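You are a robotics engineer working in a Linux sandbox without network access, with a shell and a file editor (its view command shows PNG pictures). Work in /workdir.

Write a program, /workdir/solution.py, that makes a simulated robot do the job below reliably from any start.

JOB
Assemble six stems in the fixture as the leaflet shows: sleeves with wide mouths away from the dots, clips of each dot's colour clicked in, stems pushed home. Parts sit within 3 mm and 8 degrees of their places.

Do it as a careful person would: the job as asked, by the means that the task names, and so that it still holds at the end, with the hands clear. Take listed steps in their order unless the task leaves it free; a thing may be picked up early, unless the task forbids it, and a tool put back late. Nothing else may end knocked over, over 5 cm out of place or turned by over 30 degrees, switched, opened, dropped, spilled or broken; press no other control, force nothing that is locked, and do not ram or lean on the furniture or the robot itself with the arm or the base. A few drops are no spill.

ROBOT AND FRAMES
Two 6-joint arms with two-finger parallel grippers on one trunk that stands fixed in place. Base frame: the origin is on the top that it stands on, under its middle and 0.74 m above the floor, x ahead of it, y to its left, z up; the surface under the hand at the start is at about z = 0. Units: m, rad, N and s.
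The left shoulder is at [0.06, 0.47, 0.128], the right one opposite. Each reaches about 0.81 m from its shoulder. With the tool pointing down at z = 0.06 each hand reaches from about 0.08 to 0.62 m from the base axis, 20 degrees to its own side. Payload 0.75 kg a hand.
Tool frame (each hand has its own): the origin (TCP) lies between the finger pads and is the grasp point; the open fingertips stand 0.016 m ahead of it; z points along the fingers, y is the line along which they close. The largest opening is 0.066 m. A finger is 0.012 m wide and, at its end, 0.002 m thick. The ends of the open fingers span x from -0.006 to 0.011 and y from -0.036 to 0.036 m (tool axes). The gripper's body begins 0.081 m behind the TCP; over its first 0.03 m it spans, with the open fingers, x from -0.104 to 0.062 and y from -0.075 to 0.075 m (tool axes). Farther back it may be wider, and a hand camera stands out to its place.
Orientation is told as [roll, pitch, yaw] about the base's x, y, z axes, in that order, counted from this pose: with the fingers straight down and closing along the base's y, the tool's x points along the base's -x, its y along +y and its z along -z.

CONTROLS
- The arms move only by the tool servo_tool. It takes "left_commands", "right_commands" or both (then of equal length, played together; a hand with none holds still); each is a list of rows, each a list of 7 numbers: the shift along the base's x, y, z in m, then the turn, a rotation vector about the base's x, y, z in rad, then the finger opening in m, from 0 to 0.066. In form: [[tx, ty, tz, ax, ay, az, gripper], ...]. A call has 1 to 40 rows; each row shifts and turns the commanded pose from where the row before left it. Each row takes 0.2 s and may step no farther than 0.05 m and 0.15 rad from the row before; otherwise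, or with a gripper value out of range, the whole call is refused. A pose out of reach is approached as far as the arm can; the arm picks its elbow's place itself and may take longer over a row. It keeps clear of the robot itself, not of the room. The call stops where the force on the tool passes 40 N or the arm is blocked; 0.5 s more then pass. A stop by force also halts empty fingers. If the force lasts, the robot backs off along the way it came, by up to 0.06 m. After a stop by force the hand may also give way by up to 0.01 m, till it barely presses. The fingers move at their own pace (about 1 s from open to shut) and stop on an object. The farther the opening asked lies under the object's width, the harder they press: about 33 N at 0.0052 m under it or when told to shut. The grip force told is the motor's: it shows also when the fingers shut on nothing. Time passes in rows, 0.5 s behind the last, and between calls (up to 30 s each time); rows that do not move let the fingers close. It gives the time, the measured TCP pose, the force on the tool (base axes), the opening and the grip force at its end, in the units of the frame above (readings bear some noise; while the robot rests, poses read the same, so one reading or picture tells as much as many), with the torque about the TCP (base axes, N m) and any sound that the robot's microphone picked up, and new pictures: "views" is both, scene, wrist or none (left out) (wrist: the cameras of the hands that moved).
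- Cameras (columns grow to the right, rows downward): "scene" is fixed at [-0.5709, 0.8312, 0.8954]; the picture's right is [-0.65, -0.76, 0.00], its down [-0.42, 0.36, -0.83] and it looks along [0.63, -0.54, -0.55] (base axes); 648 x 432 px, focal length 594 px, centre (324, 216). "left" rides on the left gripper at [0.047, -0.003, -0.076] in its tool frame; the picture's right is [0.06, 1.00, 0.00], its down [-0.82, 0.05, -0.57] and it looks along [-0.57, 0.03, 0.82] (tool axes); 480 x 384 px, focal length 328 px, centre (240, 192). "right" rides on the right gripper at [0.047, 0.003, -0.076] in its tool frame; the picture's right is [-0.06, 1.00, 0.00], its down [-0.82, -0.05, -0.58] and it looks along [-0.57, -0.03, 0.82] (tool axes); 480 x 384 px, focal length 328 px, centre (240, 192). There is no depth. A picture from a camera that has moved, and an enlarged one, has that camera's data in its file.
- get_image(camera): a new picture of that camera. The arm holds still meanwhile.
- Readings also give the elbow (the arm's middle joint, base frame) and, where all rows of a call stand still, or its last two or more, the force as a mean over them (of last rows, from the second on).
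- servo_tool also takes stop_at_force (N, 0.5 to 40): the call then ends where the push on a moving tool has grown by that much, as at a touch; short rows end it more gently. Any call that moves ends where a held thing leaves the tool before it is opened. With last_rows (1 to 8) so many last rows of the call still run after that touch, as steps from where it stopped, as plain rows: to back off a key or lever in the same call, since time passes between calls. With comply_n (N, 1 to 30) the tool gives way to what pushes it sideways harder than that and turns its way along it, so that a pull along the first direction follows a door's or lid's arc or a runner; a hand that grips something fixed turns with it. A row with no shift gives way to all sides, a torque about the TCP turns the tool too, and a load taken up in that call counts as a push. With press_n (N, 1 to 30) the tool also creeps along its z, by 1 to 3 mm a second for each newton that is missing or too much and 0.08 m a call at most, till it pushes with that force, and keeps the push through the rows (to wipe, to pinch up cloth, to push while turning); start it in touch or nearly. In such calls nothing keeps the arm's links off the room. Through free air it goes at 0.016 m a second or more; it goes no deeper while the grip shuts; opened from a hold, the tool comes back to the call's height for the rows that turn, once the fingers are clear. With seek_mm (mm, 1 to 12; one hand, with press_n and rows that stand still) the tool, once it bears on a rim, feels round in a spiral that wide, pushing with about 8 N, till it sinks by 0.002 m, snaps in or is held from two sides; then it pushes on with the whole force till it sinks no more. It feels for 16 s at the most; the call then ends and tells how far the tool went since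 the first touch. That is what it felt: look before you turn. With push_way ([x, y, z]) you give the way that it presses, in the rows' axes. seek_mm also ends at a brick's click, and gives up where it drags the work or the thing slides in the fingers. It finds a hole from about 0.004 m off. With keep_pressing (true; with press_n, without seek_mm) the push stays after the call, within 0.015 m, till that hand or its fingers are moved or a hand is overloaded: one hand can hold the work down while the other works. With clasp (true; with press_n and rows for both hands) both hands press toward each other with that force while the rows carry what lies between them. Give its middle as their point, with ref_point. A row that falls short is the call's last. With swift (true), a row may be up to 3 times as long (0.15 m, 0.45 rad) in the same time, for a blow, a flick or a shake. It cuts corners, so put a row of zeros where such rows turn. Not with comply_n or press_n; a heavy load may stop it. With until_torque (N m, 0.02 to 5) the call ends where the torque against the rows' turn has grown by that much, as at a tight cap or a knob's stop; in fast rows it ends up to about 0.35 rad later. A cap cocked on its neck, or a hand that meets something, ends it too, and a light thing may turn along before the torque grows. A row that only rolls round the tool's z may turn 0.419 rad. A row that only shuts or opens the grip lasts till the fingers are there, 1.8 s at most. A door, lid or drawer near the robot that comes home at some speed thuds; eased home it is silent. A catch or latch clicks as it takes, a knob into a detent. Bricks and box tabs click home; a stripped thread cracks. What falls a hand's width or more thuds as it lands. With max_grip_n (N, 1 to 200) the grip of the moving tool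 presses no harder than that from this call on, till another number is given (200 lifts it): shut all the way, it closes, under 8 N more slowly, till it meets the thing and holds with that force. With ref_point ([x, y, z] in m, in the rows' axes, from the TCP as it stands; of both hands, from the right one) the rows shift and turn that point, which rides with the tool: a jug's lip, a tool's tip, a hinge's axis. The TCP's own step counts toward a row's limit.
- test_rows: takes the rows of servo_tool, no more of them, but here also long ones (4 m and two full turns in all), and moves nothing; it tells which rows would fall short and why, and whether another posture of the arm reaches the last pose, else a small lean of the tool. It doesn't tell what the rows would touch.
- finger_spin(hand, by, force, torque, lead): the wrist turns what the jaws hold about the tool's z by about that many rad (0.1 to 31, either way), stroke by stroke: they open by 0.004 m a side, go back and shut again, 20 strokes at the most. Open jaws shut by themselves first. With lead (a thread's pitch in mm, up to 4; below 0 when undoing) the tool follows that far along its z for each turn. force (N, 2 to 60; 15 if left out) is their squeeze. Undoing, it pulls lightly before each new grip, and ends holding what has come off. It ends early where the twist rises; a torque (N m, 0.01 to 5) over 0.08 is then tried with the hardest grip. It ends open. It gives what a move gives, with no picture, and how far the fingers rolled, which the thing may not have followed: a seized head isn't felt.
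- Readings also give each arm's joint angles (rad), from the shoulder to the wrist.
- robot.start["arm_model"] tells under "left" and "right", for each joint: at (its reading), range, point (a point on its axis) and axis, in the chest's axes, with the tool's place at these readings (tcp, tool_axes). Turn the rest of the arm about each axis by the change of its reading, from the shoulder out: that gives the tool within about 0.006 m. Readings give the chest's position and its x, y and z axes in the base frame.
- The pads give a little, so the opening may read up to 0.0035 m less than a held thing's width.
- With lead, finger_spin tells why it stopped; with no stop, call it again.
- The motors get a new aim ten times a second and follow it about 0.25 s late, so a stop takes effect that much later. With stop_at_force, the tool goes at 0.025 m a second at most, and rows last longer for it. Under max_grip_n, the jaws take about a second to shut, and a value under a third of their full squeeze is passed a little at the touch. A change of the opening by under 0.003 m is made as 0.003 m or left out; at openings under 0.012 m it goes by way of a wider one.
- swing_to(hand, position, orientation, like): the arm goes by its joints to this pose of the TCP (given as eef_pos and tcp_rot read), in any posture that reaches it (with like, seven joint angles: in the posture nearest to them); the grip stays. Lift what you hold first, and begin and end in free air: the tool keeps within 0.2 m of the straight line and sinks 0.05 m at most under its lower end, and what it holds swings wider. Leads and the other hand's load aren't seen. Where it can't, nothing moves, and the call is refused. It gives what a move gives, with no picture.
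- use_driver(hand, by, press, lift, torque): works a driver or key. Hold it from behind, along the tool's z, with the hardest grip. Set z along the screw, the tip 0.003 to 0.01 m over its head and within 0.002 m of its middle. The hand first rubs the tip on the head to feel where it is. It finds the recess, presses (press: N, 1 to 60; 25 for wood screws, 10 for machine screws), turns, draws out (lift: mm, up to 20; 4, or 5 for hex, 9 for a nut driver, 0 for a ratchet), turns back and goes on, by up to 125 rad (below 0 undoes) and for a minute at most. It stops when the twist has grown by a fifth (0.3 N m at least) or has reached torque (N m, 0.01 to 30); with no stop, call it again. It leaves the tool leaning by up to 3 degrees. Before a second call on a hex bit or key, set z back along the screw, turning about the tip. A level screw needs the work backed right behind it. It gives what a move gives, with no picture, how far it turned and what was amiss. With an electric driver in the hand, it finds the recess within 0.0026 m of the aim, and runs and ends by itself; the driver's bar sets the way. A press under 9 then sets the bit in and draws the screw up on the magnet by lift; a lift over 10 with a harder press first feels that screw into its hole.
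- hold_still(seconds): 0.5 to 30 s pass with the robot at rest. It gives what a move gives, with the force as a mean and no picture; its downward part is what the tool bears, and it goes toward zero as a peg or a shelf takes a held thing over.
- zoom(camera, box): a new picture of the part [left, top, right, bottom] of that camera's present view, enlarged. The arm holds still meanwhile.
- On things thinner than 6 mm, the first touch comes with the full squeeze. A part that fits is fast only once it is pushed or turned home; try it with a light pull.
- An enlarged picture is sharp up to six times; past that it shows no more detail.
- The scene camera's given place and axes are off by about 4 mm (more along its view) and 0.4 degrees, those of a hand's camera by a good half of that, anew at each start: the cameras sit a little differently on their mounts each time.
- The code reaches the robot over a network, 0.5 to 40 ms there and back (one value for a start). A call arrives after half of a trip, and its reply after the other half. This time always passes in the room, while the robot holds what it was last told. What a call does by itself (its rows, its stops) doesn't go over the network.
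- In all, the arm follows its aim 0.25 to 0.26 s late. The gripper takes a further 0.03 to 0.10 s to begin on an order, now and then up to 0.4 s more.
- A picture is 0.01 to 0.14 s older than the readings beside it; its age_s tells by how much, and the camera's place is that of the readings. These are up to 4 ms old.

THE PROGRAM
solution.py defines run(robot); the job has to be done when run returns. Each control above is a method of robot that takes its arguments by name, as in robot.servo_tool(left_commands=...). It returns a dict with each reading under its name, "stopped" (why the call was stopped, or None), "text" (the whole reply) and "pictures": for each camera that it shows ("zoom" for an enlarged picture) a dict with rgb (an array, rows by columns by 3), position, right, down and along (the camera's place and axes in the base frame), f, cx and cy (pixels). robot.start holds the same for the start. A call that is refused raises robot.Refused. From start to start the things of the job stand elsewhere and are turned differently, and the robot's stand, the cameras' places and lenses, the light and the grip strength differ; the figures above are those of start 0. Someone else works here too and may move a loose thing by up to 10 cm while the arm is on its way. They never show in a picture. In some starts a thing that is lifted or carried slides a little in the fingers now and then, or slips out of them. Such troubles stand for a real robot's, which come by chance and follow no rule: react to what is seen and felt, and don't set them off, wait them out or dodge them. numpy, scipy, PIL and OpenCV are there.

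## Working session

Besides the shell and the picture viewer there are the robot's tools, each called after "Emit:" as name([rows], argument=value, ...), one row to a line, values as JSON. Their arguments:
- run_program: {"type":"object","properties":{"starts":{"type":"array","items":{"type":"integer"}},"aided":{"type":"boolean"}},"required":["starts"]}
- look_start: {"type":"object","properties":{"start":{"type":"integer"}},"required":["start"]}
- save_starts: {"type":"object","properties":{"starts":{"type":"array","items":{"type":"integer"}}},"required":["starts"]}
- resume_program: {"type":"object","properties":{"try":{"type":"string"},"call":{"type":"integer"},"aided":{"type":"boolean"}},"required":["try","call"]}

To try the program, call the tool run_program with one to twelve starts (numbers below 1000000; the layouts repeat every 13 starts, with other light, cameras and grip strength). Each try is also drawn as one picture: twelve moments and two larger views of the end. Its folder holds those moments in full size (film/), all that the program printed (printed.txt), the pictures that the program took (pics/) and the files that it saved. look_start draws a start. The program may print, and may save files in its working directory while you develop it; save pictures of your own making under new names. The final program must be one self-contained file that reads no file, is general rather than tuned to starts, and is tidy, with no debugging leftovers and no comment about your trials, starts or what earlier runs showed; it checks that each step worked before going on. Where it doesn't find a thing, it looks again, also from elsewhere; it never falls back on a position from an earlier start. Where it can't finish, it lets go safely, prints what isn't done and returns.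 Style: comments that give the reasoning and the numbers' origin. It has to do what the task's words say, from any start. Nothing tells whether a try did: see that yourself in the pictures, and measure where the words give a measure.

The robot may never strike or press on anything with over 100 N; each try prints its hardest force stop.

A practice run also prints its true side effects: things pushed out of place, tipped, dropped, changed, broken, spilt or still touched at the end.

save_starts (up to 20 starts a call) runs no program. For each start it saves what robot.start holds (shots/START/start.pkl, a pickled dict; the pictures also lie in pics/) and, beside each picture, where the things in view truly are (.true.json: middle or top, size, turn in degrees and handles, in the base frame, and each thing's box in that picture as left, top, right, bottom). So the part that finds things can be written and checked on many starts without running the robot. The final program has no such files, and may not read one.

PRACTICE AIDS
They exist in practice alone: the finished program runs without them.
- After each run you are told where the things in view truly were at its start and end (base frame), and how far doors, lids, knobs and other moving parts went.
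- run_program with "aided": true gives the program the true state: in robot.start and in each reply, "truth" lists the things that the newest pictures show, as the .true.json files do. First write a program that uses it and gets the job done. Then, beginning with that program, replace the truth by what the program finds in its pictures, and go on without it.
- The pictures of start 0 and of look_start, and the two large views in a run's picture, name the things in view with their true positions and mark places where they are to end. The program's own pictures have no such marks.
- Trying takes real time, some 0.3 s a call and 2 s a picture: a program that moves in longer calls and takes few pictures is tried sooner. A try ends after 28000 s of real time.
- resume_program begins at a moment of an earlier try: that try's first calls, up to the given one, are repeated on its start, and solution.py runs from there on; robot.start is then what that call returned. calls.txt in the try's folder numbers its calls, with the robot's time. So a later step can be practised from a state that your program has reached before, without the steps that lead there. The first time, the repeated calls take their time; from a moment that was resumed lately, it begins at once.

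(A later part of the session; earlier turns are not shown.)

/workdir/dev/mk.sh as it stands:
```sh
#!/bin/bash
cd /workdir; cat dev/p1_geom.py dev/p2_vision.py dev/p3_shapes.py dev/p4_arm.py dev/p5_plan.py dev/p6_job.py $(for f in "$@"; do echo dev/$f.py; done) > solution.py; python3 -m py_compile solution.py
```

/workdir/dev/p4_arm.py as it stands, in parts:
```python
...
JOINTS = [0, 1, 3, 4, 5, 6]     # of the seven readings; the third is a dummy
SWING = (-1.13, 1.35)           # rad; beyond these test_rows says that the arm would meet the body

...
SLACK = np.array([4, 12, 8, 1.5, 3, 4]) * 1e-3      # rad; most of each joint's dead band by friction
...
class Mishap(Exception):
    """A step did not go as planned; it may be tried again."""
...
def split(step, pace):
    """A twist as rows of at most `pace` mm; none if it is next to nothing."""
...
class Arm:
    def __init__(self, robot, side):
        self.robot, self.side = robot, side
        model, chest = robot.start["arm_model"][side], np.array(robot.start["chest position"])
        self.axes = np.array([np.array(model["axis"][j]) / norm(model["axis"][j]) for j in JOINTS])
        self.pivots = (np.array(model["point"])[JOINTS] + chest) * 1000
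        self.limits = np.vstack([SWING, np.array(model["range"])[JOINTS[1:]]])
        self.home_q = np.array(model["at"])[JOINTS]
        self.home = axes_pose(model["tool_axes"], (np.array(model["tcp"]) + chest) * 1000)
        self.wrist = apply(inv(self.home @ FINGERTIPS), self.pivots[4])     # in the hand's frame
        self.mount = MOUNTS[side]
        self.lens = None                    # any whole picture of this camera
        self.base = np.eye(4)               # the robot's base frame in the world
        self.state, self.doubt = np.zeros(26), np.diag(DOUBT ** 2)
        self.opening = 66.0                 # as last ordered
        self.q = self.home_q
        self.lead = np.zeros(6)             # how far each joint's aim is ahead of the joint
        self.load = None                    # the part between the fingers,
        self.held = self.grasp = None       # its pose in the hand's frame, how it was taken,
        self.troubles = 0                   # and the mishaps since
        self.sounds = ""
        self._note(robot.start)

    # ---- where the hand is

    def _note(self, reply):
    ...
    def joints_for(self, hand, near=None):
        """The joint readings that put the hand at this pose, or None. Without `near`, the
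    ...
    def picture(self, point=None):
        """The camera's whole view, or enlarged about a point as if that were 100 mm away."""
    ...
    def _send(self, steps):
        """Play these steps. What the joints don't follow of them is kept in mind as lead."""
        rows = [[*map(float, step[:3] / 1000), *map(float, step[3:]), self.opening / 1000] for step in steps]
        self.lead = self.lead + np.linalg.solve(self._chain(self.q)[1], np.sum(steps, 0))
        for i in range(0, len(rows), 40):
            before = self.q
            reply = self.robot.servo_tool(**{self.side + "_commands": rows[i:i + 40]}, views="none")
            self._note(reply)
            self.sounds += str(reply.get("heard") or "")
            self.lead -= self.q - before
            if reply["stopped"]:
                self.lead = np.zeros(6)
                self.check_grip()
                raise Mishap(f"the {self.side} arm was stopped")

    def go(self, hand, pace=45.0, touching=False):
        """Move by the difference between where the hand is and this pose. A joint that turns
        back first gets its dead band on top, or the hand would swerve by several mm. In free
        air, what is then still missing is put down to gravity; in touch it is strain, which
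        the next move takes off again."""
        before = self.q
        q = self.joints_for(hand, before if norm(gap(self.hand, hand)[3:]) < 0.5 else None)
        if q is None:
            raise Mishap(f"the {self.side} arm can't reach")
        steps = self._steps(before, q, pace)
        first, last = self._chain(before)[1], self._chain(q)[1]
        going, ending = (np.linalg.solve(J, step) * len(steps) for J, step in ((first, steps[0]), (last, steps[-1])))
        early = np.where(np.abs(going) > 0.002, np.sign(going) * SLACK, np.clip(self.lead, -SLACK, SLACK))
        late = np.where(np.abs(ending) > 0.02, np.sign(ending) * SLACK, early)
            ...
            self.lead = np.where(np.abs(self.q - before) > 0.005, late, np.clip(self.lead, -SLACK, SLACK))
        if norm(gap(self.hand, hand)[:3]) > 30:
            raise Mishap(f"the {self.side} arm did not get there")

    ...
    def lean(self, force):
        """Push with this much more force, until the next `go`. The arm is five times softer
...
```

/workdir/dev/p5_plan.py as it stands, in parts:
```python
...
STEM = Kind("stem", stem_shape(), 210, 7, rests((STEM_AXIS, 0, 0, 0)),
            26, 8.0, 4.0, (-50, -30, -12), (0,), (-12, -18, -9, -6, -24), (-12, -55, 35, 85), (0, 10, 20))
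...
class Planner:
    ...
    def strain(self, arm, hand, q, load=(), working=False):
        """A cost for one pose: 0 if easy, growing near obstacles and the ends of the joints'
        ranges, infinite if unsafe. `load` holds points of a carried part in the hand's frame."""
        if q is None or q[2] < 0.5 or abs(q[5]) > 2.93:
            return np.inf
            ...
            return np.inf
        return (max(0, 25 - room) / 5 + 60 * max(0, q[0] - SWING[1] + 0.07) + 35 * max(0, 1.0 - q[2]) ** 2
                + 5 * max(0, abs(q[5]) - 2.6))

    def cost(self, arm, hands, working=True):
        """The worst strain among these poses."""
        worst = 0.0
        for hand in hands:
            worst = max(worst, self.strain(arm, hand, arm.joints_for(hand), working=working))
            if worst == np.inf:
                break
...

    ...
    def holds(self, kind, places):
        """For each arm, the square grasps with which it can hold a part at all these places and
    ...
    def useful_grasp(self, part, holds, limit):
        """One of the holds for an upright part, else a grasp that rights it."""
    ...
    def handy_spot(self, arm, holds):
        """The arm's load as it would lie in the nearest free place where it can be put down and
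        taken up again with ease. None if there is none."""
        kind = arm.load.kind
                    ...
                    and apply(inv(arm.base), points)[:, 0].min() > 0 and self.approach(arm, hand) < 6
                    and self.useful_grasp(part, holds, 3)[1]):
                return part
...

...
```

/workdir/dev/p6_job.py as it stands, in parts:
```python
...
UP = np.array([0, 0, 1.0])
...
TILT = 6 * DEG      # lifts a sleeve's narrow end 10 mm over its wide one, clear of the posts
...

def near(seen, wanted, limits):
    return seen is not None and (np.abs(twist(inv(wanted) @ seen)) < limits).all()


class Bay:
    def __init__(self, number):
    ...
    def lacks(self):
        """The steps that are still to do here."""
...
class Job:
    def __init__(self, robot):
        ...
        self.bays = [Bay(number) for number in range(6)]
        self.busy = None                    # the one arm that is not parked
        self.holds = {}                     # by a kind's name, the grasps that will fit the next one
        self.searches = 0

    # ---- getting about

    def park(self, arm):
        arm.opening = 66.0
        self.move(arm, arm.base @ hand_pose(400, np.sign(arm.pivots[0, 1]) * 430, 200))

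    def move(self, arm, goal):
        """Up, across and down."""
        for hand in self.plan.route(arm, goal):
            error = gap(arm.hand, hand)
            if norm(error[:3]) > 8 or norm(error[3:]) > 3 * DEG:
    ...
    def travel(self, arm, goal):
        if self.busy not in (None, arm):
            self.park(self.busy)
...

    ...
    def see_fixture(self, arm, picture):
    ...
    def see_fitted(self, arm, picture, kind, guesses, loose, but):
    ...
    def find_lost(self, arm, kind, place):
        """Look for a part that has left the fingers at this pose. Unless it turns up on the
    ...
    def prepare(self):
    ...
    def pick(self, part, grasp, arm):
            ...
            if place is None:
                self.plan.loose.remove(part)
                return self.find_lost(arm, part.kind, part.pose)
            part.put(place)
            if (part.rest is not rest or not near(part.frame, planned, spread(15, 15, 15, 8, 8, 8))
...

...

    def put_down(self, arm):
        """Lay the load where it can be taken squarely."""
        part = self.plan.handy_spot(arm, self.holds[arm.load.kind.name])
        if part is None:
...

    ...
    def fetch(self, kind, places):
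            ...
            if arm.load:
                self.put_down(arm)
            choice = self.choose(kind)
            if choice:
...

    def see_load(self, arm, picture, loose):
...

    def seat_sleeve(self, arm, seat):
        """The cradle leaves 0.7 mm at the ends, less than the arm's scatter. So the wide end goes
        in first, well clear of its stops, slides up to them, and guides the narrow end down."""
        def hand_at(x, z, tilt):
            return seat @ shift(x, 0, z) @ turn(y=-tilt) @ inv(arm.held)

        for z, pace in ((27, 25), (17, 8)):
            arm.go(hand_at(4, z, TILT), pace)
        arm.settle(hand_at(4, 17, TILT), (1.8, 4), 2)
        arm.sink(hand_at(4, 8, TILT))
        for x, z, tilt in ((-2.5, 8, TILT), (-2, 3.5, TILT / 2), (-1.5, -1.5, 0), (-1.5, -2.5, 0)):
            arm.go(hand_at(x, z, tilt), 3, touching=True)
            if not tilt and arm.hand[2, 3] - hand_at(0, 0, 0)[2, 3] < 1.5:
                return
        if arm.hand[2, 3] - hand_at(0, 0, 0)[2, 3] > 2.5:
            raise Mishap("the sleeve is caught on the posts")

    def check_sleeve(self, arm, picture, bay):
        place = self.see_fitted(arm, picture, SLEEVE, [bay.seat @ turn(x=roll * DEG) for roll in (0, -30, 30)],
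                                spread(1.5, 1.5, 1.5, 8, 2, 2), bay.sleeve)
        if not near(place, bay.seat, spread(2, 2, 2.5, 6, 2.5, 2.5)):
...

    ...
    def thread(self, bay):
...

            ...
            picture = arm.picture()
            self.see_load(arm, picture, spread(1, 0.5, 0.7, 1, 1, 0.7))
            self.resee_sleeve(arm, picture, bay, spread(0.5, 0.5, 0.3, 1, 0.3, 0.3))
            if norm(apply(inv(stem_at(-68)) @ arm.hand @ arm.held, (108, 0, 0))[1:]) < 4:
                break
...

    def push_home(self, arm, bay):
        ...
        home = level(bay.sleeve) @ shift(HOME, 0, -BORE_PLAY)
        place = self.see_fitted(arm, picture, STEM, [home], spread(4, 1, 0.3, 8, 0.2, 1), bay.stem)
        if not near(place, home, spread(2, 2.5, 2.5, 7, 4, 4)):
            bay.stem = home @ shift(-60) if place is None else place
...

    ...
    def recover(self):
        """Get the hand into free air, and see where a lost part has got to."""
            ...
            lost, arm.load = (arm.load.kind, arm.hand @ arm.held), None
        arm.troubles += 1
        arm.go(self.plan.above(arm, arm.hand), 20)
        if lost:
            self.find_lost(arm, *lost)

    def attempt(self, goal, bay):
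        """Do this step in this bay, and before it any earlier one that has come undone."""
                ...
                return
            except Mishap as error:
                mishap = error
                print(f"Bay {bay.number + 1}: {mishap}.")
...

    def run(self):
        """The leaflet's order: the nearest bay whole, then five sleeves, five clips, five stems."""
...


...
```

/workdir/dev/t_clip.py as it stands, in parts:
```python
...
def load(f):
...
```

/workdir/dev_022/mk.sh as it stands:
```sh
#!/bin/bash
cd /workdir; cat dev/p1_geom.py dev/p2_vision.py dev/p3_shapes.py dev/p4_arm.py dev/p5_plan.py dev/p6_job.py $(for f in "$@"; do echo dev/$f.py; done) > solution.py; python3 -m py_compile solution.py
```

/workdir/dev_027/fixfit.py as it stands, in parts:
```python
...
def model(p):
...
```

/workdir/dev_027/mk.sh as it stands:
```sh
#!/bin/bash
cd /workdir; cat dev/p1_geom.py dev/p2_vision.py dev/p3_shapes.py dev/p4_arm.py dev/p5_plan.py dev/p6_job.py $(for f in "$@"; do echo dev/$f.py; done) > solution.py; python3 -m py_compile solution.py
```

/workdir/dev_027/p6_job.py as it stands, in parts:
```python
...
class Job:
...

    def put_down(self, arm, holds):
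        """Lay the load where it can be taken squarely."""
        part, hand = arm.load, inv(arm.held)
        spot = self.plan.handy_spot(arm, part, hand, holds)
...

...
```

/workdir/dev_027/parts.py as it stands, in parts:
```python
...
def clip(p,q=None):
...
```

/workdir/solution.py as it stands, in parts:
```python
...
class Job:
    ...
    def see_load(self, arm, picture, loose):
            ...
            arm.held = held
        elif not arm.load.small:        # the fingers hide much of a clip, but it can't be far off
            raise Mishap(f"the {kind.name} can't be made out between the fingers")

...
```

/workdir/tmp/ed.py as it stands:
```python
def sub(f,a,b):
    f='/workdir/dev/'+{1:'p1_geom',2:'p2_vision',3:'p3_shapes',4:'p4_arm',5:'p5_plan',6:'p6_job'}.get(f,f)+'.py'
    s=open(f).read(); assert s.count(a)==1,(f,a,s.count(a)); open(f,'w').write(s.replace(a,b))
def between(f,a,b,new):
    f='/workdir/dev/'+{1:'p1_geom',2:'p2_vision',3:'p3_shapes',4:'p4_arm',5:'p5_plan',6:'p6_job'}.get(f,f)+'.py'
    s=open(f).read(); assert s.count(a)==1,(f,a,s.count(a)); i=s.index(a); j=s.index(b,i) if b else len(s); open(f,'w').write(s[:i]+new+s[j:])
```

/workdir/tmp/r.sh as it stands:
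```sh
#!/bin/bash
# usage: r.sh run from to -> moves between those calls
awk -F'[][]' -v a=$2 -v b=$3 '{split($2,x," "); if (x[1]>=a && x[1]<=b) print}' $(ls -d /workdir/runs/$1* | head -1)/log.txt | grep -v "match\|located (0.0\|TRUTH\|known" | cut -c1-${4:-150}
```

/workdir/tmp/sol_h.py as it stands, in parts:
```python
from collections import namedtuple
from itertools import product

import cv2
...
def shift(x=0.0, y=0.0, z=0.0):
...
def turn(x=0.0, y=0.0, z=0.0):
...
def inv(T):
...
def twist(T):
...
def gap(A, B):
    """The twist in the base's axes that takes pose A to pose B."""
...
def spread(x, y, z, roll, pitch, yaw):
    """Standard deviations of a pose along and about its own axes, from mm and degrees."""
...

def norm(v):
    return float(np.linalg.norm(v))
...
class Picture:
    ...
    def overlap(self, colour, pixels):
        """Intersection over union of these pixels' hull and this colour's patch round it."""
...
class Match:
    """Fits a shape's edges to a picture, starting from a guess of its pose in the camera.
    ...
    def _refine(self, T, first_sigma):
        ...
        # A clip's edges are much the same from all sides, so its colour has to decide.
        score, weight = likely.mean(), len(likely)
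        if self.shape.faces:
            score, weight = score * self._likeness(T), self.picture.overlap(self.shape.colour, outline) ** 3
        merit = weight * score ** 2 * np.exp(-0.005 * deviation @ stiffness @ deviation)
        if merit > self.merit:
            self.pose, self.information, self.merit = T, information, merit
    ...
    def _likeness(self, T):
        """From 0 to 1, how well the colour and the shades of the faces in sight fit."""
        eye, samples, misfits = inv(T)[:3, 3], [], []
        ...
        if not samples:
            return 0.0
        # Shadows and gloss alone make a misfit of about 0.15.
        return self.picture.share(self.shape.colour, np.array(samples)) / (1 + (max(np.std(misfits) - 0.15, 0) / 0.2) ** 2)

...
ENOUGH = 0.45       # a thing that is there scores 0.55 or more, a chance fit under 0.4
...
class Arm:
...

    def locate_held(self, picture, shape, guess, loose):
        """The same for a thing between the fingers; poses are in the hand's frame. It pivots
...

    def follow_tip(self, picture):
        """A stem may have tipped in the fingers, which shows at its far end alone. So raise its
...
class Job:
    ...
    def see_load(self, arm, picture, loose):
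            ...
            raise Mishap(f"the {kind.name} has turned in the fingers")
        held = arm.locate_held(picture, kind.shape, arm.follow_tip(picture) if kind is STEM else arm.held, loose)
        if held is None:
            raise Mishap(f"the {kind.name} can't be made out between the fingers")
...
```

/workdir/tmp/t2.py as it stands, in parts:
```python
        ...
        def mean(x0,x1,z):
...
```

View /workdir/tmp/a.png

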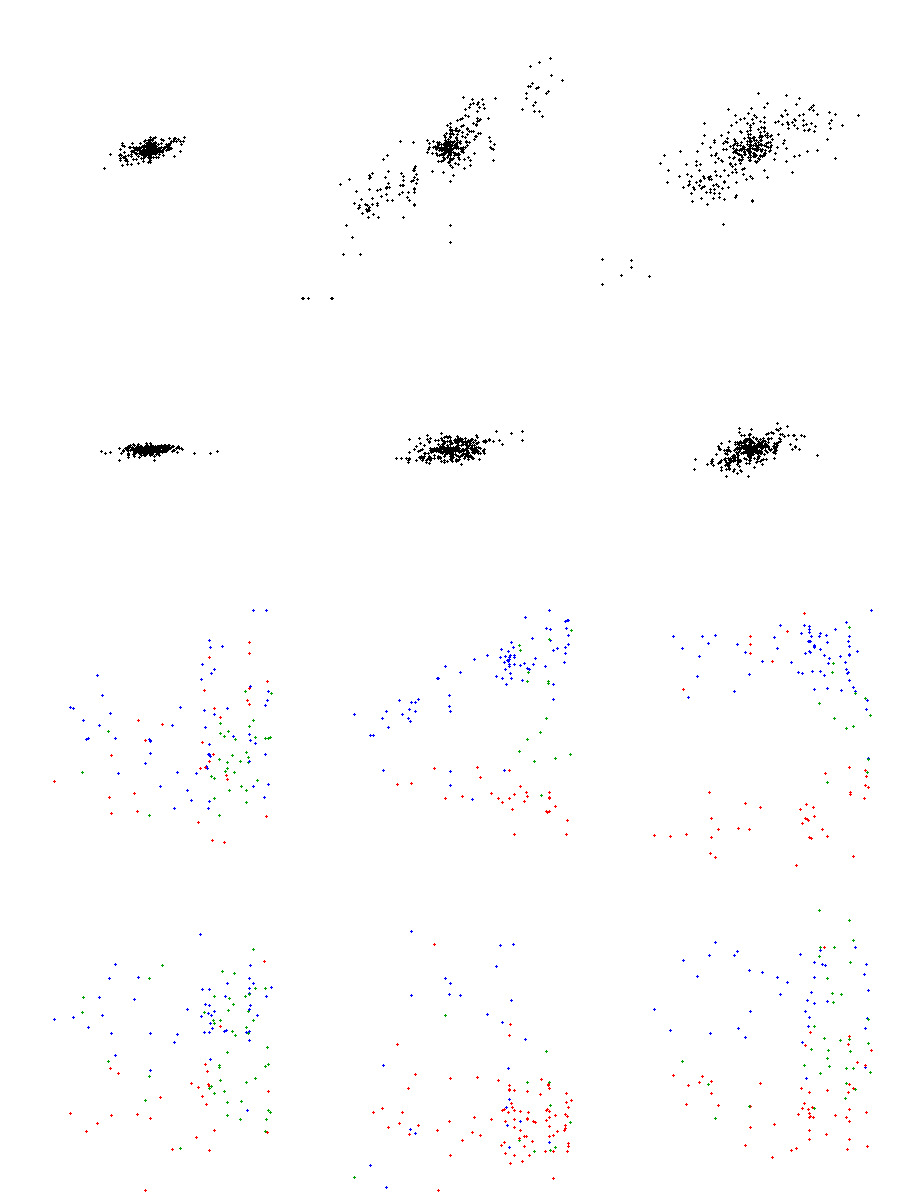

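```bash
cd /workdir; python3 - <<'E'
import cv2,numpy as np,pickle
out=[]
for n in (848,862):
    im=cv2.imread(f'runs/035_start1/o/{n}.jpg'); d=pickle.load(open(f'runs/035_start1/o/{n}.pkl','rb'))
    raw=cv2.resize(cv2.convertScaleAbs(cv2.imdecode(d['png'],1)[...,::-1],alpha=1.35),None,fx=2,fy=2,interpolation=cv2.INTER_CUBIC)
    out.append(np.hstack([cv2.resize(x[0:330,330:660],None,fx=1.6,fy=1.6,interpolation=cv2.INTER_CUBIC) for x in (raw,im)]))
cv2.imwrite('tmp/a.png',np.vstack(out))
E
grep "TRUTH" runs/035_start1/log.txt | grep "^\[85[0-9]\|^\[86" | python3 -c "
import sys,ast
for l in sys.stdin:
    t=ast.literal_eval(l[l.index('TRUTH')+6:]); print([a for a in t if a[0].endswith('ste')])"
```

```text
[('oraste', [246, -31, 40], -90.0, 0), ('oraste', [294, -31, 40], -90.0, 0), ('oraste', [324, 310, 6], -88.0, 1), ('oraste', [389, 185, 45], -91.0, 2), ('oraste', [342, -31, 40], -90.0, 0), ('oraste', [598, 342, 6], -114.0, 1)]
[('oraste', [246, -31, 40], -90.0, 0), ('oraste', [294, -31, 40], -90.0, 0), ('oraste', [324, 310, 6], -88.0, 1), ('oraste', [384, 182, 47], -90.0, 3), ('oraste', [342, -31, 40], -90.0, 0), ('oraste', [598, 342, 6], -114.0, 1)]
```

View /workdir/tmp/a.png

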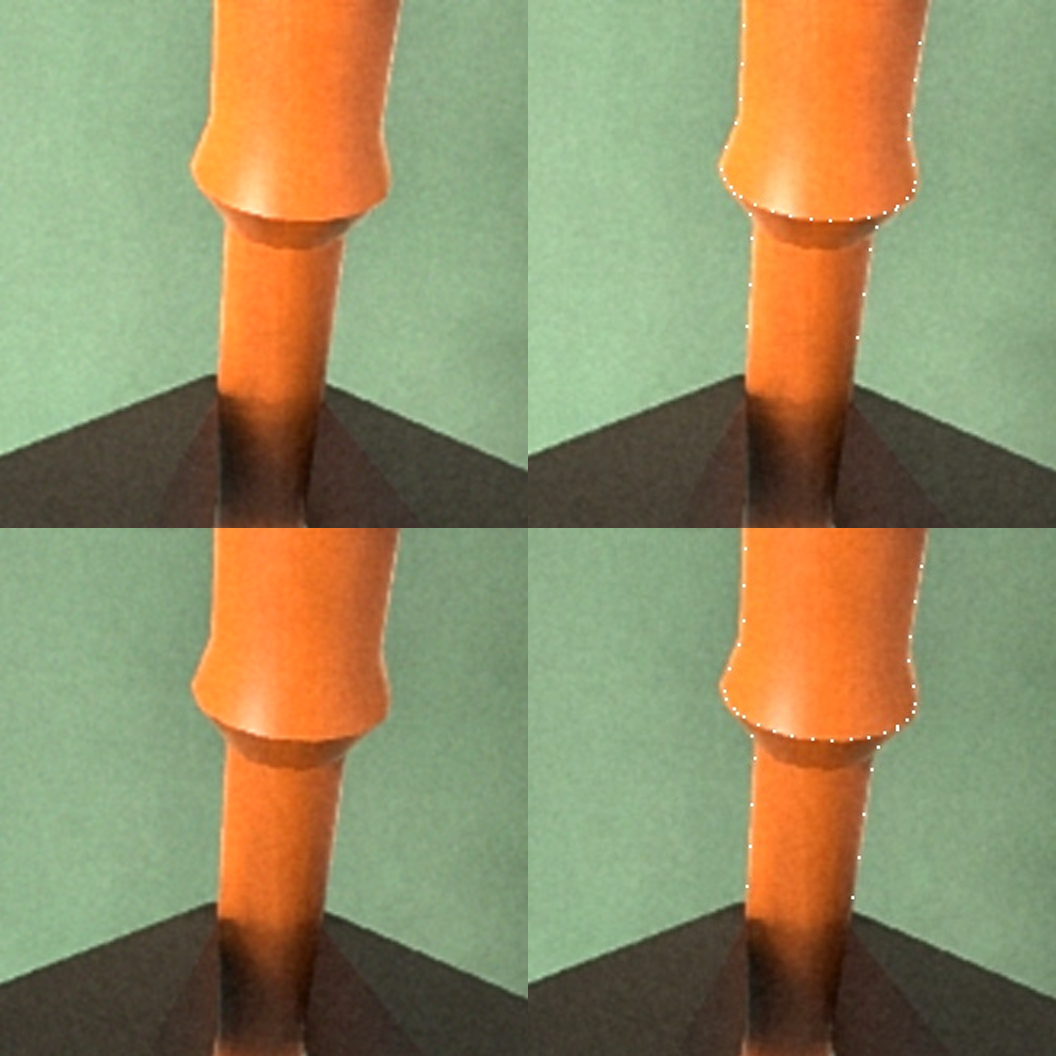

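```bash
cd /workdir; python3 - <<'E'
import cv2,numpy as np,pickle
out=[]
for n in (848,862):
    im=cv2.imread(f'runs/035_start1/o/{n}.jpg'); d=pickle.load(open(f'runs/035_start1/o/{n}.pkl','rb'))
    raw=cv2.resize(cv2.convertScaleAbs(cv2.imdecode(d['png'],1)[...,::-1],alpha=1.35),None,fx=2,fy=2,interpolation=cv2.INTER_CUBIC)
    out.append(np.hstack([cv2.resize(x[590:768,370:570],None,fx=2.5,fy=2.5,interpolation=cv2.INTER_CUBIC) for x in (raw,im)]))
cv2.imwrite('tmp/a.png',np.vstack(out))
E
```

```text
(no output)
```

View /workdir/tmp/a.png

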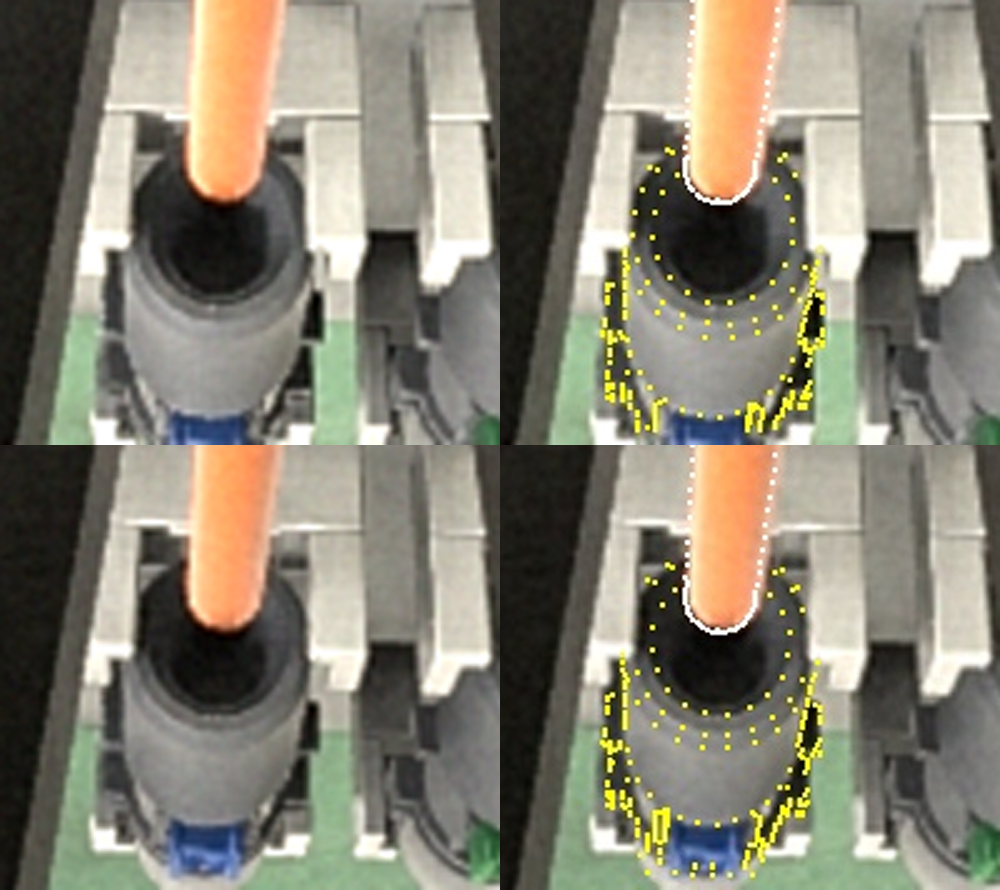

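```bash
cd /workdir; python3 - <<'E'
import sys; sys.path.insert(0,'/workdir/tmp')
from ed import *
# 1 sleeve seating
between(6,'    def seat_sleeve(self, arm, seat):','    def check_sleeve','''    def seat_sleeve(self, arm, seat):
        """The cradle leaves 0.7 mm at the ends, less than the arm's scatter. So the wide end goes
        in first, on a slant that brings it up to its stops. Pressed down there, the sleeve levels
        between the pads; were the hand to level it, joints would turn back and make it swerve."""
        def hand_at(x, z):
            return seat @ shift(x, 0, z) @ turn(y=-TILT) @ inv(arm.held)

        def proud():
            return arm.hand[2, 3] - hand_at(0, 0)[2, 3]

        for x, z, pace in ((10, 27, 25), (6.5, 18, 8), (3, 11, 4)):
            arm.go(hand_at(x, z), pace)
        arm.go(hand_at(-2.5, 5), 3, touching=True)
        for _ in range(4):
            if proud() > 0.5:
                arm.lean(-4 * UP - 1.5 * seat[:3, 0])
        if proud() > 4:
            raise Mishap("the sleeve is caught on the posts")

''')
# 2 clip score
sub(2,'''        score, weight = likely.mean(), len(likely)
        if self.shape.faces:
            score, weight = score * self._likeness(T), self.picture.overlap(self.shape.colour, outline) ** 3
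        merit = weight * score ** 2 * np.exp(-0.005 * deviation @ stiffness @ deviation)
''','''        # Glare may wash out half of it, though.
        score, weight = likely.mean(), len(likely)
        if self.shape.faces:
            share, shading = self._likeness(T)
            score *= min(1, 2 * share)
            weight = self.picture.overlap(self.shape.colour, outline) ** 3 * (max(share, 0.5) * shading) ** 2
        merit = weight * score ** 2 * np.exp(-0.005 * deviation @ stiffness @ deviation)
''')
sub(2,'"""From 0 to 1, how well the colour and the shades of the faces in sight fit."""','"""From 0 to 1, how well the colour of the faces in sight fits, and how well their shades."""')
sub(2,'''            return 0.0
        # Shadows and gloss alone make a misfit of about 0.15.
        return self.picture.share(self.shape.colour, np.array(samples)) / (1 + (max(np.std(misfits) - 0.15, 0) / 0.2) ** 2)''','''            return 0.0, 0.0
        # Shadows and gloss alone make a misfit of about 0.15.
        return self.picture.share(self.shape.colour, np.array(samples)), 1 / (1 + (max(np.std(misfits) - 0.15, 0) / 0.2) ** 2)''')
# 3 reach
sub(4,'SWING = (-1.13, 1.35)           # rad; beyond these test_rows says that the arm would meet the body','SWING = (-1.13, 1.33)           # rad; beyond these test_rows says that the arm would meet the body')
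sub(4,'''        self.limits = np.vstack([SWING, np.array(model["range"])[JOINTS[1:]]])''','''        self.limits = np.vstack([np.add(SWING, (-0.03, 0.03)), np.array(model["range"])[JOINTS[1:]]])''')
sub(4,'''        self.sounds = ""
        self._note(robot.start)''','''        self.sounds = ""
        self.balked = False                 # whether the last move was cut short by the robot's body
        self.bad_poses = []                 # of the hand, where something went wrong
        self._note(robot.start)''')
sub(4,'''            self.lead -= self.q - before
''','''            self.lead -= self.q - before
            self.balked = "out of reach" in reply["text"]
            if self.balked:
                self.lead = np.clip(self.lead, -SLACK, SLACK)
''')
sub(4,'''        if norm(gap(self.hand, hand)[:3]) > 30:''','''        if norm(gap(self.hand, hand)[:3]) > (5 if self.balked and pace < 20 else 30):''')
sub(5,'''        if q is None or q[2] < 0.5 or abs(q[5]) > 2.93:''','''        if q is None or not SWING[0] < q[0] < SWING[1] or q[2] < 0.5 or abs(q[5]) > 2.93:''')
sub(5,'''        return (max(0, 25 - room) / 5 + 60 * max(0, q[0] - SWING[1] + 0.07) + 35 * max(0, 1.0 - q[2]) ** 2
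                + 5 * max(0, abs(q[5]) - 2.6))''','''        return (max(0, 25 - room) / 5 + 60 * max(0, q[0] - SWING[1] + 0.06) + 35 * max(0, 1.0 - q[2]) ** 2
                + 15 * max(0, q[2] - 2.45) + 5 * max(0, abs(q[5]) - 2.6))''')
sub(5,'''        """The worst strain among these poses."""
        worst = 0.0
        for hand in hands:
            worst = max(worst, self.strain(arm, hand, arm.joints_for(hand), working=working))
''','''        """The worst strain among these poses. What has failed before had better be done otherwise."""
        worst = 0.0
        for hand in hands:
            failures = sum(near(hand, bad, spread(40, 40, 100, 5, 5, 15)) for bad in arm.bad_poses)
            worst = max(worst, self.strain(arm, hand, arm.joints_for(hand), working=working) + 1.5 * failures)
''')
sub(6,'''def near(seen, wanted, limits):
    return seen is not None and (np.abs(twist(inv(wanted) @ seen)) < limits).all()


''','')
sub(1,'''def norm(v):''','''def near(seen, wanted, limits):
    return seen is not None and bool((np.abs(twist(inv(wanted) @ seen)) < limits).all())


def norm(v):''')
sub(6,'''        arm.troubles += 1
''','''        arm.troubles += 1
        arm.bad_poses.append(arm.hand)
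''')
sub(6,'''                self.plan.loose.remove(part)
                return self.find_lost(arm, part.kind, part.pose)''','''                self.plan.loose.remove(part)
                arm.bad_poses.append(arm.hand)
                return self.find_lost(arm, part.kind, part.pose)''')
sub(6,'''        arm.opening = 66.0
        self.travel(arm, hand)
        return arm.picture()
''','''        arm.opening = 66.0
        try:
            self.travel(arm, hand)
        except Mishap:
            return None
        return arm.picture()
''')
# 4 stem
sub(6,'''        place = self.see_fitted(arm, picture, STEM, [home], spread(4, 1, 0.3, 8, 0.2, 1), bay.stem)
        if not near(place, home, spread(2, 2.5, 2.5, 7, 4, 4)):''','''        place = self.see_fitted(arm, picture, STEM, [home], spread(4, 1, 0.3, 2, 0.2, 1), bay.stem)
        if not near(place, home, spread(2, 2.5, 2.5, 8, 4, 4)):''')
sub(6,'''            self.see_load(arm, picture, spread(1, 0.5, 0.7, 1, 1, 0.7))
''','''            self.see_load(arm, picture, spread(1, 0.5, 0.7, 1, 1, 0.7))
            self.see_fixture(arm, picture)      # first, since the rings of the mouth look alike
''')
E
grep -n "held\|CHOSE\|located\|MISHAP" runs/035_start8/log.txt | awk -F'[][ ]' '$2>=535 && $2<=553' | cut -c1-170; grep "held" runs/03[45]*/log.txt | grep -v NONE | python3 -c "
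import sys,re,numpy as np
for l in sys.stdin:
    a,b=[np.array(list(map(float,re.split('[,|]',x)))) for x in re.findall(r'\(([^()]*)\)',l)]
    if abs(a[0])<12 and abs(a[2])<3.5:
        d=b-a; d[3:]=(d[3:]+180)%360-180
        if abs(d[4])>4 or abs(d[2])>1.5: print(l[5:16],l[l.index('['):l.index(']')+1],a,d.round(1))
"
```

```text
1903:[536 831s]  CHOSE ('red clip', '(-109.4,-201.8,20.0|0.0,0.0,-88.2)', 'right', 3.0, '(-1.4,0.0,-0.6|0.0,16.0,0.0)', 'square')
1910:[538 834s]   located (-109.1,-200.8,20.0|0.2,0.0,-89.0) score 0.66 hand (-109.2,-214.9,84.4|0.4,16.9,-88.0)
1914:[540 836s]   located (-108.9,-200.0,20.0|0.2,-0.0,-88.6) score 0.66 hand (-108.5,-208.8,47.2|-0.2,15.4,-89.1)
1929:[548 844s]   located (0.0,0.0,0.0|0.0,0.0,0.0) score 0.82 hand (115.2,-61.2,82.7|0.0,15.1,-90.0)
1931:[548 844s]   located (119.6,-0.2,42.7|0.4,-0.5,-90.0) score 0.57 hand (115.2,-61.2,82.7|0.0,15.1,-90.0)
1938:[551 848s]   held (3.1,-0.0,2.4|0.0,-16.3,-0.0) -> (2.9,-0.4,-1.1|0.2,-0.7,-0.1)
1940:[551 848s]   located (119.6,-0.3,42.6|0.5,-0.4,-90.2) score 0.67 hand (120.1,0.1,63.4|0.4,15.6,-90.1)
1941:[551 848s] MISHAP the right arm can't reach
034_start1/ [105 184s] [  0.8  -0.    3.3   0.    0.3 180. ] [ 0.9 -0.5 -1.8 -0.3 -6.  -1.7]
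034_start1/ [370 523s] [ 0.6  0.   2.5 -0.  -0.1  0. ] [  0.6  -0.1  -0.5   0.  -29.9   0.5]
034_start1/ [402 555s] [ 0.7 -0.   2.2 -0.   0.1 -0. ] [  4.2  -0.9 -10.7  -0.3   0.6  -0.6]Traceback (most recent call last):
  File "<string>", line 4, in <module>
    a,b=[np.array(list(map(float,re.split('[,|]',x)))) for x in re.findall(r'\(([^()]*)\)',l)]
                  ~~~~^^^^^^^^^^^^^^^^^^^^^^^^^^^^^^^
ValueError: could not convert string to float: 'left hand'
```

```bash
cd /workdir; grep "  held (" runs/035*/log.txt | python3 -c "
import sys,re,numpy as np
n=0
for l in sys.stdin:
    v=[np.array(list(map(float,re.split('[,|]',x)))) for x in re.findall(r'\(([^()]*)\)',l)]
    a=v[0]
    if abs(a[0])<12 and abs(a[2])<3.5:
        n+=1
        if len(v)<2: print(l[5:16],l[l.index('['):l.index(']')+1],'none'); continue
        d=v[1]-a; d[3:]=(d[3:]+180)%360-180
        if abs(d[4])>4 or abs(d[2])>1.5: print(l[5:16],l[l.index('['):l.index(']')+1],a,d.round(1))
print(n)
"; grep "^\[551 " runs/035_start8/log.txt | cut -c1-150; python3 tmp/crop.py 035_start8 clip 16 551
```

```text
035_start0/ [599 848s] [ 0.5 -0.   2.2 -0.  -8.2 -0. ] [ 0.7 -0.2  2.6 -0.2 -3.9  1.1]
035_start3/ [923 1227s] [  2.3  -0.    2.3   0.  -30.   -0. ] [ 2.  -0.2 -2.5  0.1  3.4  1.8]
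035_start8/ [424 702s] [  1.9  -0.    3.1   0.    8.2 180. ] [-0.2  0.3 -2.3  0.7  1.5  0.1]
035_start8/ [457 741s] none
035_start8/ [551 848s] [  3.1  -0.    2.4   0.  -16.3  -0. ] [-0.2 -0.4 -3.5  0.2 15.6 -0.1]
22
[551 848s]    match clip pic551 score 0.53 n 58 d [-0.9 -0.5  0.8 -1.  -5.8 -0.7] wh 0.56 m 0.153 0.08s
[551 848s]    match clip pic551 score 0.72 n 48 d [-1.2 -0.4 -3.3  0.2 15.7 -0.1] wh 0.52 m 0.238 0.05s
[551 848s]   held (3.1,-0.0,2.4|0.0,-16.3,-0.0) -> (2.9,-0.4,-1.1|0.2,-0.7,-0.1)
[551 848s]    match sleeve pic551 score 0.67 n 121 d [ 0.1 -0.  -0.4  0.   0.1 -0.2] wh 0.43 m 54.4 0.11s
[551 848s]   located (119.6,-0.3,42.6|0.5,-0.4,-90.2) score 0.67 hand (120.1,0.1,63.4|0.4,15.6,-90.1)
[551 848s] MISHAP the right arm can't reach
```

View /workdir/tmp/a.png

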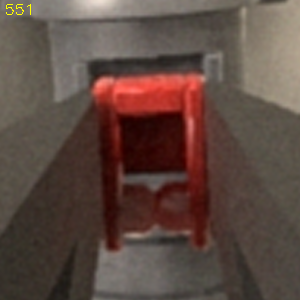

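```bash
cd /workdir; python3 - <<'E'
import pickle
for r,n in (('035_start8',551),('035_start8',424),('035_start3',923),('035_start0',599),('034_start1',370),('034_start1',105),('034_start1',402)):
    d=pickle.load(open(f'runs/{r}/o/{n}.pkl','rb')); import numpy as np
    h=d['arm']['hand']
    print(r,n,'hand z',h[2,3].round(1),[(t['name'],[round(v*1000) for v in t['centre']],t['yaw'],t['tilt']) for t in d['truth'] if 'clip' in t['name'] and t['centre'][2]>0.057])
E
tmp/r.sh 035_start8 551 600 150 | grep "held\|MISHAP\|CHOSE\|STEP\|snap"
```

```text
035_start8 551 hand z 63.0 [('red clip', [435, -1, 64], -91.0, 1)]
035_start8 424 hand z 63.2 [('blue clip', [244, 0, 65], -90.0, 2)]
035_start3 923 hand z 65.6 [('blue clip', [291, -2, 66], -90.0, 2)]
035_start0 599 hand z 64.6 [('blue clip', [390, -3, 66], -90.0, 1)]
034_start1 370 hand z 81.2 []
034_start1 105 hand z 89.4 []
034_start1 402 hand z 85.9 []
[551 848s]   held (3.1,-0.0,2.4|0.0,-16.3,-0.0) -> (2.9,-0.4,-1.1|0.2,-0.7,-0.1)
[551 848s] MISHAP the right arm can't reach
[555 851s] MISHAP the right arm can't reach
[564 861s]  CHOSE ('red clip', '(115.5,-159.7,3.5|0.0,0.0,-90.1)', 'right', 0.0, '(-2.0,0.0,-0.0|0.0,23.0,0.0)', 'square')
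[580 879s]   held (2.1,-0.0,0.6|0.0,-23.0,-0.0) -> (1.2,-0.0,0.5|1.4,-23.2,-1.2)
[597 895s]   r 2 [-1.5 -2.5 -8.8] g0  -> [434.2  -4.9  73.1] F [-3.4, -3.9, 15.0] w0.0 {'heard': 'snap'}
[598 897s] STEP stem 1 real 713s
[598 897s]  CHOSE ('stem', '(170.0,338.0,5.5|0.0,0.0,94.2)', 'left', 0.7, '(-48.7,0.0,-3.2|0.0,-9.0,0.0)', 'square')
```

```bash
cd /workdir; python3 - <<'E'
import sys; sys.path.insert(0,'/workdir/tmp')
from ed import *
between(4,'    def locate_held(self, picture, shape, guess, loose):','    def follow_tip','''    def locate_held(self, picture, shape, guess, loose, slides):
        """The same for a thing between the fingers; poses are in the hand's frame. It pivots about
        the pads. It is taken to have slid down or tipped `slides` times as far if that fits clearly better."""
        lever = np.eye(6)
        lever[:3, 3:] = np.cross(inv(guess)[:3, 3] * (1, 0, 0), np.eye(3)).T
        matches = {s: Match(picture, shape, inv(self.mount) @ guess, lever @ np.diag((loose * (1, 1, s, 1, s, 1)) ** 2) @ lever.T)
                   for s in {1, slides}}
        match = matches[slides if matches[slides].merit > 1.1 * matches[1].merit else 1]
        return self.mount @ match.pose if match.score >= ENOUGH - 0.05 and match.seen >= 20 else None

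''')
sub(6,'''        held = arm.locate_held(picture, kind.shape, arm.follow_tip(picture) if kind is STEM else arm.held, loose)
''','''        # The fingers hide too much of a clip to tell a slide from a chance fit, but it can't be far off.
        held = arm.locate_held(picture, kind.shape, arm.follow_tip(picture) if kind is STEM else arm.held, loose,
                               slides=1 if arm.load.small else 3)
''')
sub(6,'''        elif not arm.load.small:        # the fingers hide much of a clip, but it can't be far off
''','''        elif not arm.load.small:
''')
E
dev/mk.sh hooks; cp solution.py tmp/sol_h.py; python3 dev/t_clip.py 035_start3 2>&1 | tail -15; tmp/r.sh 035_start8 1 2000 170 | grep -B16 "stem is stuck" | grep -v "^\[[0-9]* [0-9]*s\]   [lr] "
```

```text
    ...<5 lines>...
                    overwrite_input=overwrite_input,
                    method=method)
    r = func(a, **kwargs)
    result = _quantile(arr,
                       quantiles=q,
    ...<2 lines>...
                       out=out,
                       weights=wgt)
    slices_having_nans = np.isnan(arr[-1, ...])
                                  ~~~^^^^^^^^^
IndexError: index -1 is out of bounds for axis 0 with size 0
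[843 1188s]   go (120.8,226.0,37.2|0.0,-12.8,-90.2) off [ 0.6 -2.   1.3]
[844 1188s]   held (50.9,-0.0,-4.2|-0.0,12.0,-0.0) -> (50.9,0.0,-4.9|0.1,13.0,0.2)
[844 1188s]   located (119.1,-0.7,42.9|1.3,0.0,-90.4) score 0.76 hand (121.5,224.1,38.2|0.5,-12.7,-90.6)
[845 1189s]   go (120.6,218.0,37.2|-0.0,-13.0,-90.5) off [-0.7  3.2 -0.3]
[846 1190s]   go (120.5,211.0,37.2|-0.0,-13.0,-90.5) off [-1.5 -1.  -0.4]
[847 1191s]   go (120.5,204.0,37.2|-0.0,-13.0,-90.5) off [ 1.9  3.3 -1.2]
[848 1192s]   go (120.4,196.0,37.2|-0.0,-13.0,-90.5) off [ 3.9 10.9 -2.1]
[849 1194s]   go (120.6,218.9,37.2|-0.0,-13.0,-90.5) off [  0.1 -11.5   4.1]
[850 1195s]   go (120.7,233.9,37.2|-0.0,-13.0,-90.5) off [-4.3 -4.2  1.8]
[850 1195s] MISHAP the stem is stuck
```

```bash
cd /workdir; cat dev/t_clip.py; cat tmp/off.py | head -30
```

```text
import sys,glob,pickle
sys.path.insert(0,'/workdir')
from solution import *
from multiprocessing import Pool
def load(f):
    d=pickle.load(open(f,'rb')); data=dict(d['data'],rgb=cv2.imdecode(d['png'],1)); p=Picture(data)
    p.free=np.unpackbits(d['free'])[:p.free.size].reshape(p.free.shape); return d,p
def one(f):
    d=pickle.load(open(f,'rb')); ms=[m for m in d['ms'] if m['name']=='clip']
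    if len(ms)<10 or not d['arm'] or not d['truth']: return
    d,p=load(f); cam=d['arm']['hand']@d['arm']['mount']; m=max(ms,key=lambda m:m['merit']); col=ms[0]['colour']
    g=cam@ms[0]['guess']
    ts=[(d['arm']['base']@shift(*np.array(t['centre'])*1000)@turn(z=t['yaw']*DEG),t) for t in d['truth'] if col+' clip' in t['name']]
    if not ts: return f,'no truth',col,max(m['score'] for m in ms)
    T,t=min(ts,key=lambda x:norm(x[0][:3,3]-g[:3,3]))
    dist=norm((T[:3,3]-g[:3,3])[:2])
    if dist>12: return f,'far',col,round(dist)
    rng=np.random.default_rng(0); floor=RACK if T[2,3]>12 else 0
    ground=shift(g[0,3],g[1,3],floor)@turn(z=heading(T)+rng.normal()*4*DEG); k=CLIPS[col]; out=[]
    for i,r in enumerate(k.rests):
        for e in range(4):
            A=np.kron(np.eye(2),r[:3,:3].T); cov=A@np.diag(spread(5,5,1.5,1,1,8)**2)@A.T
            mm=Match(p,k.shape,inv(cam)@ground@turn(z=e*np.pi/2)@r,cov); out.append((mm.merit,mm.score,i,e))
    good=out[0]; bad=max(out[1:])
    return f,'ok',col,t['tilt'],round(float(m['pose'][2,3])),round(good[1],2),round(good[0]/max(bad[0],1e-6),2),bad[2:],round(good[0]/max(out[2][0],1e-6),2)
if __name__=='__main__':
    fs=[f for r in sys.argv[1:] for f in sorted(glob.glob(f'/workdir/runs/{r}*/o/*.pkl'))]
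    with Pool(2) as P: R=[r for r in P.map(one,fs) if r]
    ok=[r for r in R if r[1]=='ok']; print(len(R),len(ok))
    for col in CLIPS:
        a=np.array([(r[5],r[6],r[8]) for r in ok if r[2]==col]); print(col,len(a),'score/ratio/flip pct 0,10,50',np.percentile(a,[0,10,50],axis=0).T.round(2).tolist())
    for r in sorted(ok,key=lambda r:r[6])[:14]: print(r[0][14:],*r[2:])
import sys,pickle,os; os.chdir('/workdir/tmp'); sys.path.insert(0,'/workdir/tmp')
from sol_h import *
class Fake:
    class Refused(Exception): pass
def job_at(run,ck):
    import glob; r=glob.glob(f'/workdir/runs/{run}*')[0]; f=Fake(); f.start=pickle.load(open(r+'/start.pkl','rb')); return load_job(f,f'{r}/ck/{ck}.pkl')
```

```bash
cd /workdir; time python3 dev/t_clip.py 034 035 030 2>&1 | tail -18
```

```text
135 81
red 14 score/ratio/flip pct 0,10,50 [[0.38, 0.51, 0.66], [0.02, 0.04, 2.62], [0.64, 2.12, 6.43]]
green 50 score/ratio/flip pct 0,10,50 [[0.3, 0.62, 0.68], [0.01, 1.43, 2.58], [0.36, 3.24, 9.8]]
blue 17 score/ratio/flip pct 0,10,50 [[0.56, 0.64, 0.69], [1.55, 2.1, 3.25], [2.34, 3.43, 7.05]]
030_start5/o/537.pkl green 90 175 0.3 0.01 (5, 0) 3.62
030_start5/o/539.pkl green 90 170 0.35 0.01 (5, 0) 0.63
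034_start8/o/157.pkl red 15 127 0.48 0.02 (5, 2) 0.64
030_start5/o/561.pkl green 90 184 0.48 0.02 (5, 2) 0.36
030_start5/o/557.pkl green 90 189 0.44 0.03 (5, 0) 2.29
034_start8/o/126.pkl red 15 120 0.38 0.04 (4, 2) 2.02
034_start8/o/120.pkl red 15 127 0.57 0.05 (1, 3) 2.44
034_start8/o/124.pkl red 15 125 0.57 0.07 (1, 3) 2.36
030_start5/o/96.pkl red 0 173 0.69 1.01 (5, 0) 18.82
030_start5/o/326.pkl green 0 167 0.68 1.11 (5, 0) 1.99
030_start5/o/513.pkl green 0 193 0.71 1.47 (4, 2) 12.04
030_start5/o/34.pkl blue 0 316 0.56 1.55 (5, 2) 7.24
030_start5/o/471.pkl green 0 298 0.66 1.56 (4, 0) 9.61
030_start5/o/431.pkl green 0 284 0.63 1.6 (1, 0) 3.75
real	1m22.751s
user	1m37.658s
sys	0m1.249s
```

```bash
cd /workdir; python3 - <<'E'
import sys; sys.path.insert(0,'/workdir/tmp')
from ed import *
sub(1,'from collections import namedtuple\n','from collections import namedtuple\nfrom contextlib import suppress\n')
sub(6,'''        self.searches = 0

''','''        self.searches = 0
        self.failures = (Mishap, robot.Refused, np.linalg.LinAlgError)

''')
sub(6,'''        except Mishap:
            return None''','''        except self.failures:
            return None''')
sub(6,'''            except Mishap as error:
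                mishap = error''','''            except self.failures as error:
                mishap = error''')
between(6,'    def run(self):',None,'''    def withdraw(self):
        """Lay down what is still in the fingers, and get clear of the work."""
        for _ in range(3):
            with suppress(*self.failures):
                if self.busy.load:
                    self.recover()
                if self.busy.load:
                    self.put_down(self.busy, None)
                return self.park(self.busy)

    def run(self):
        """The leaflet's order: the nearest bay whole, then five sleeves, five clips, five stems."""
        first, *others = self.bays
        try:
            self.prepare()
            for bays in ([first], others):
                for goal, bay in product(("sleeve", "clip", "stem"), bays):
                    self.attempt(goal, bay)
        except self.failures as error:
            print(f"Giving up: {error}.")
        self.withdraw()
        missing = [f"the {step} in bay {bay.number + 1}" for bay in self.bays for step in bay.lacks()]
        print(f"Not done: {', '.join(missing)}." if missing else "All six stems are assembled.")


def run(robot):
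    Job(robot).run()
''')
sub(6,'self.busy = None                    # the one arm that is not parked','self.busy = self.arms[0]            # the one arm that is not parked')
sub(6,'''        if self.busy not in (None, arm):''','''        if self.busy is not arm:''')
sub(6,'''    def put_down(self, arm):
        """Lay the load where it can be taken squarely."""
        part = self.plan.handy_spot(arm, self.holds[arm.load.kind.name])''','''    def put_down(self, arm, holds):
        """Lay the load where it can be taken with one of these holds, if any are given."""
        part = self.plan.handy_spot(arm, holds)''')
sub(6,'''                self.put_down(arm)
''','''                self.put_down(arm, self.holds[arm.load.kind.name])
''')
sub(5,'''                    and self.useful_grasp(part, holds, 3)[1]):''','''                    and (holds is None or self.useful_grasp(part, holds, 3)[1])):''')
sub(5,'''        """The arm's load as it would lie in the nearest free place where it can be put down and
        taken up again with ease. None if there is none."""''','''        """The arm's load as it would lie in the nearest free place where it can be put down and
        (unless `holds` is None) taken up again with ease. None if there is none."""''')
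E
dev/mk.sh hooks
```

```text
(no output)
```

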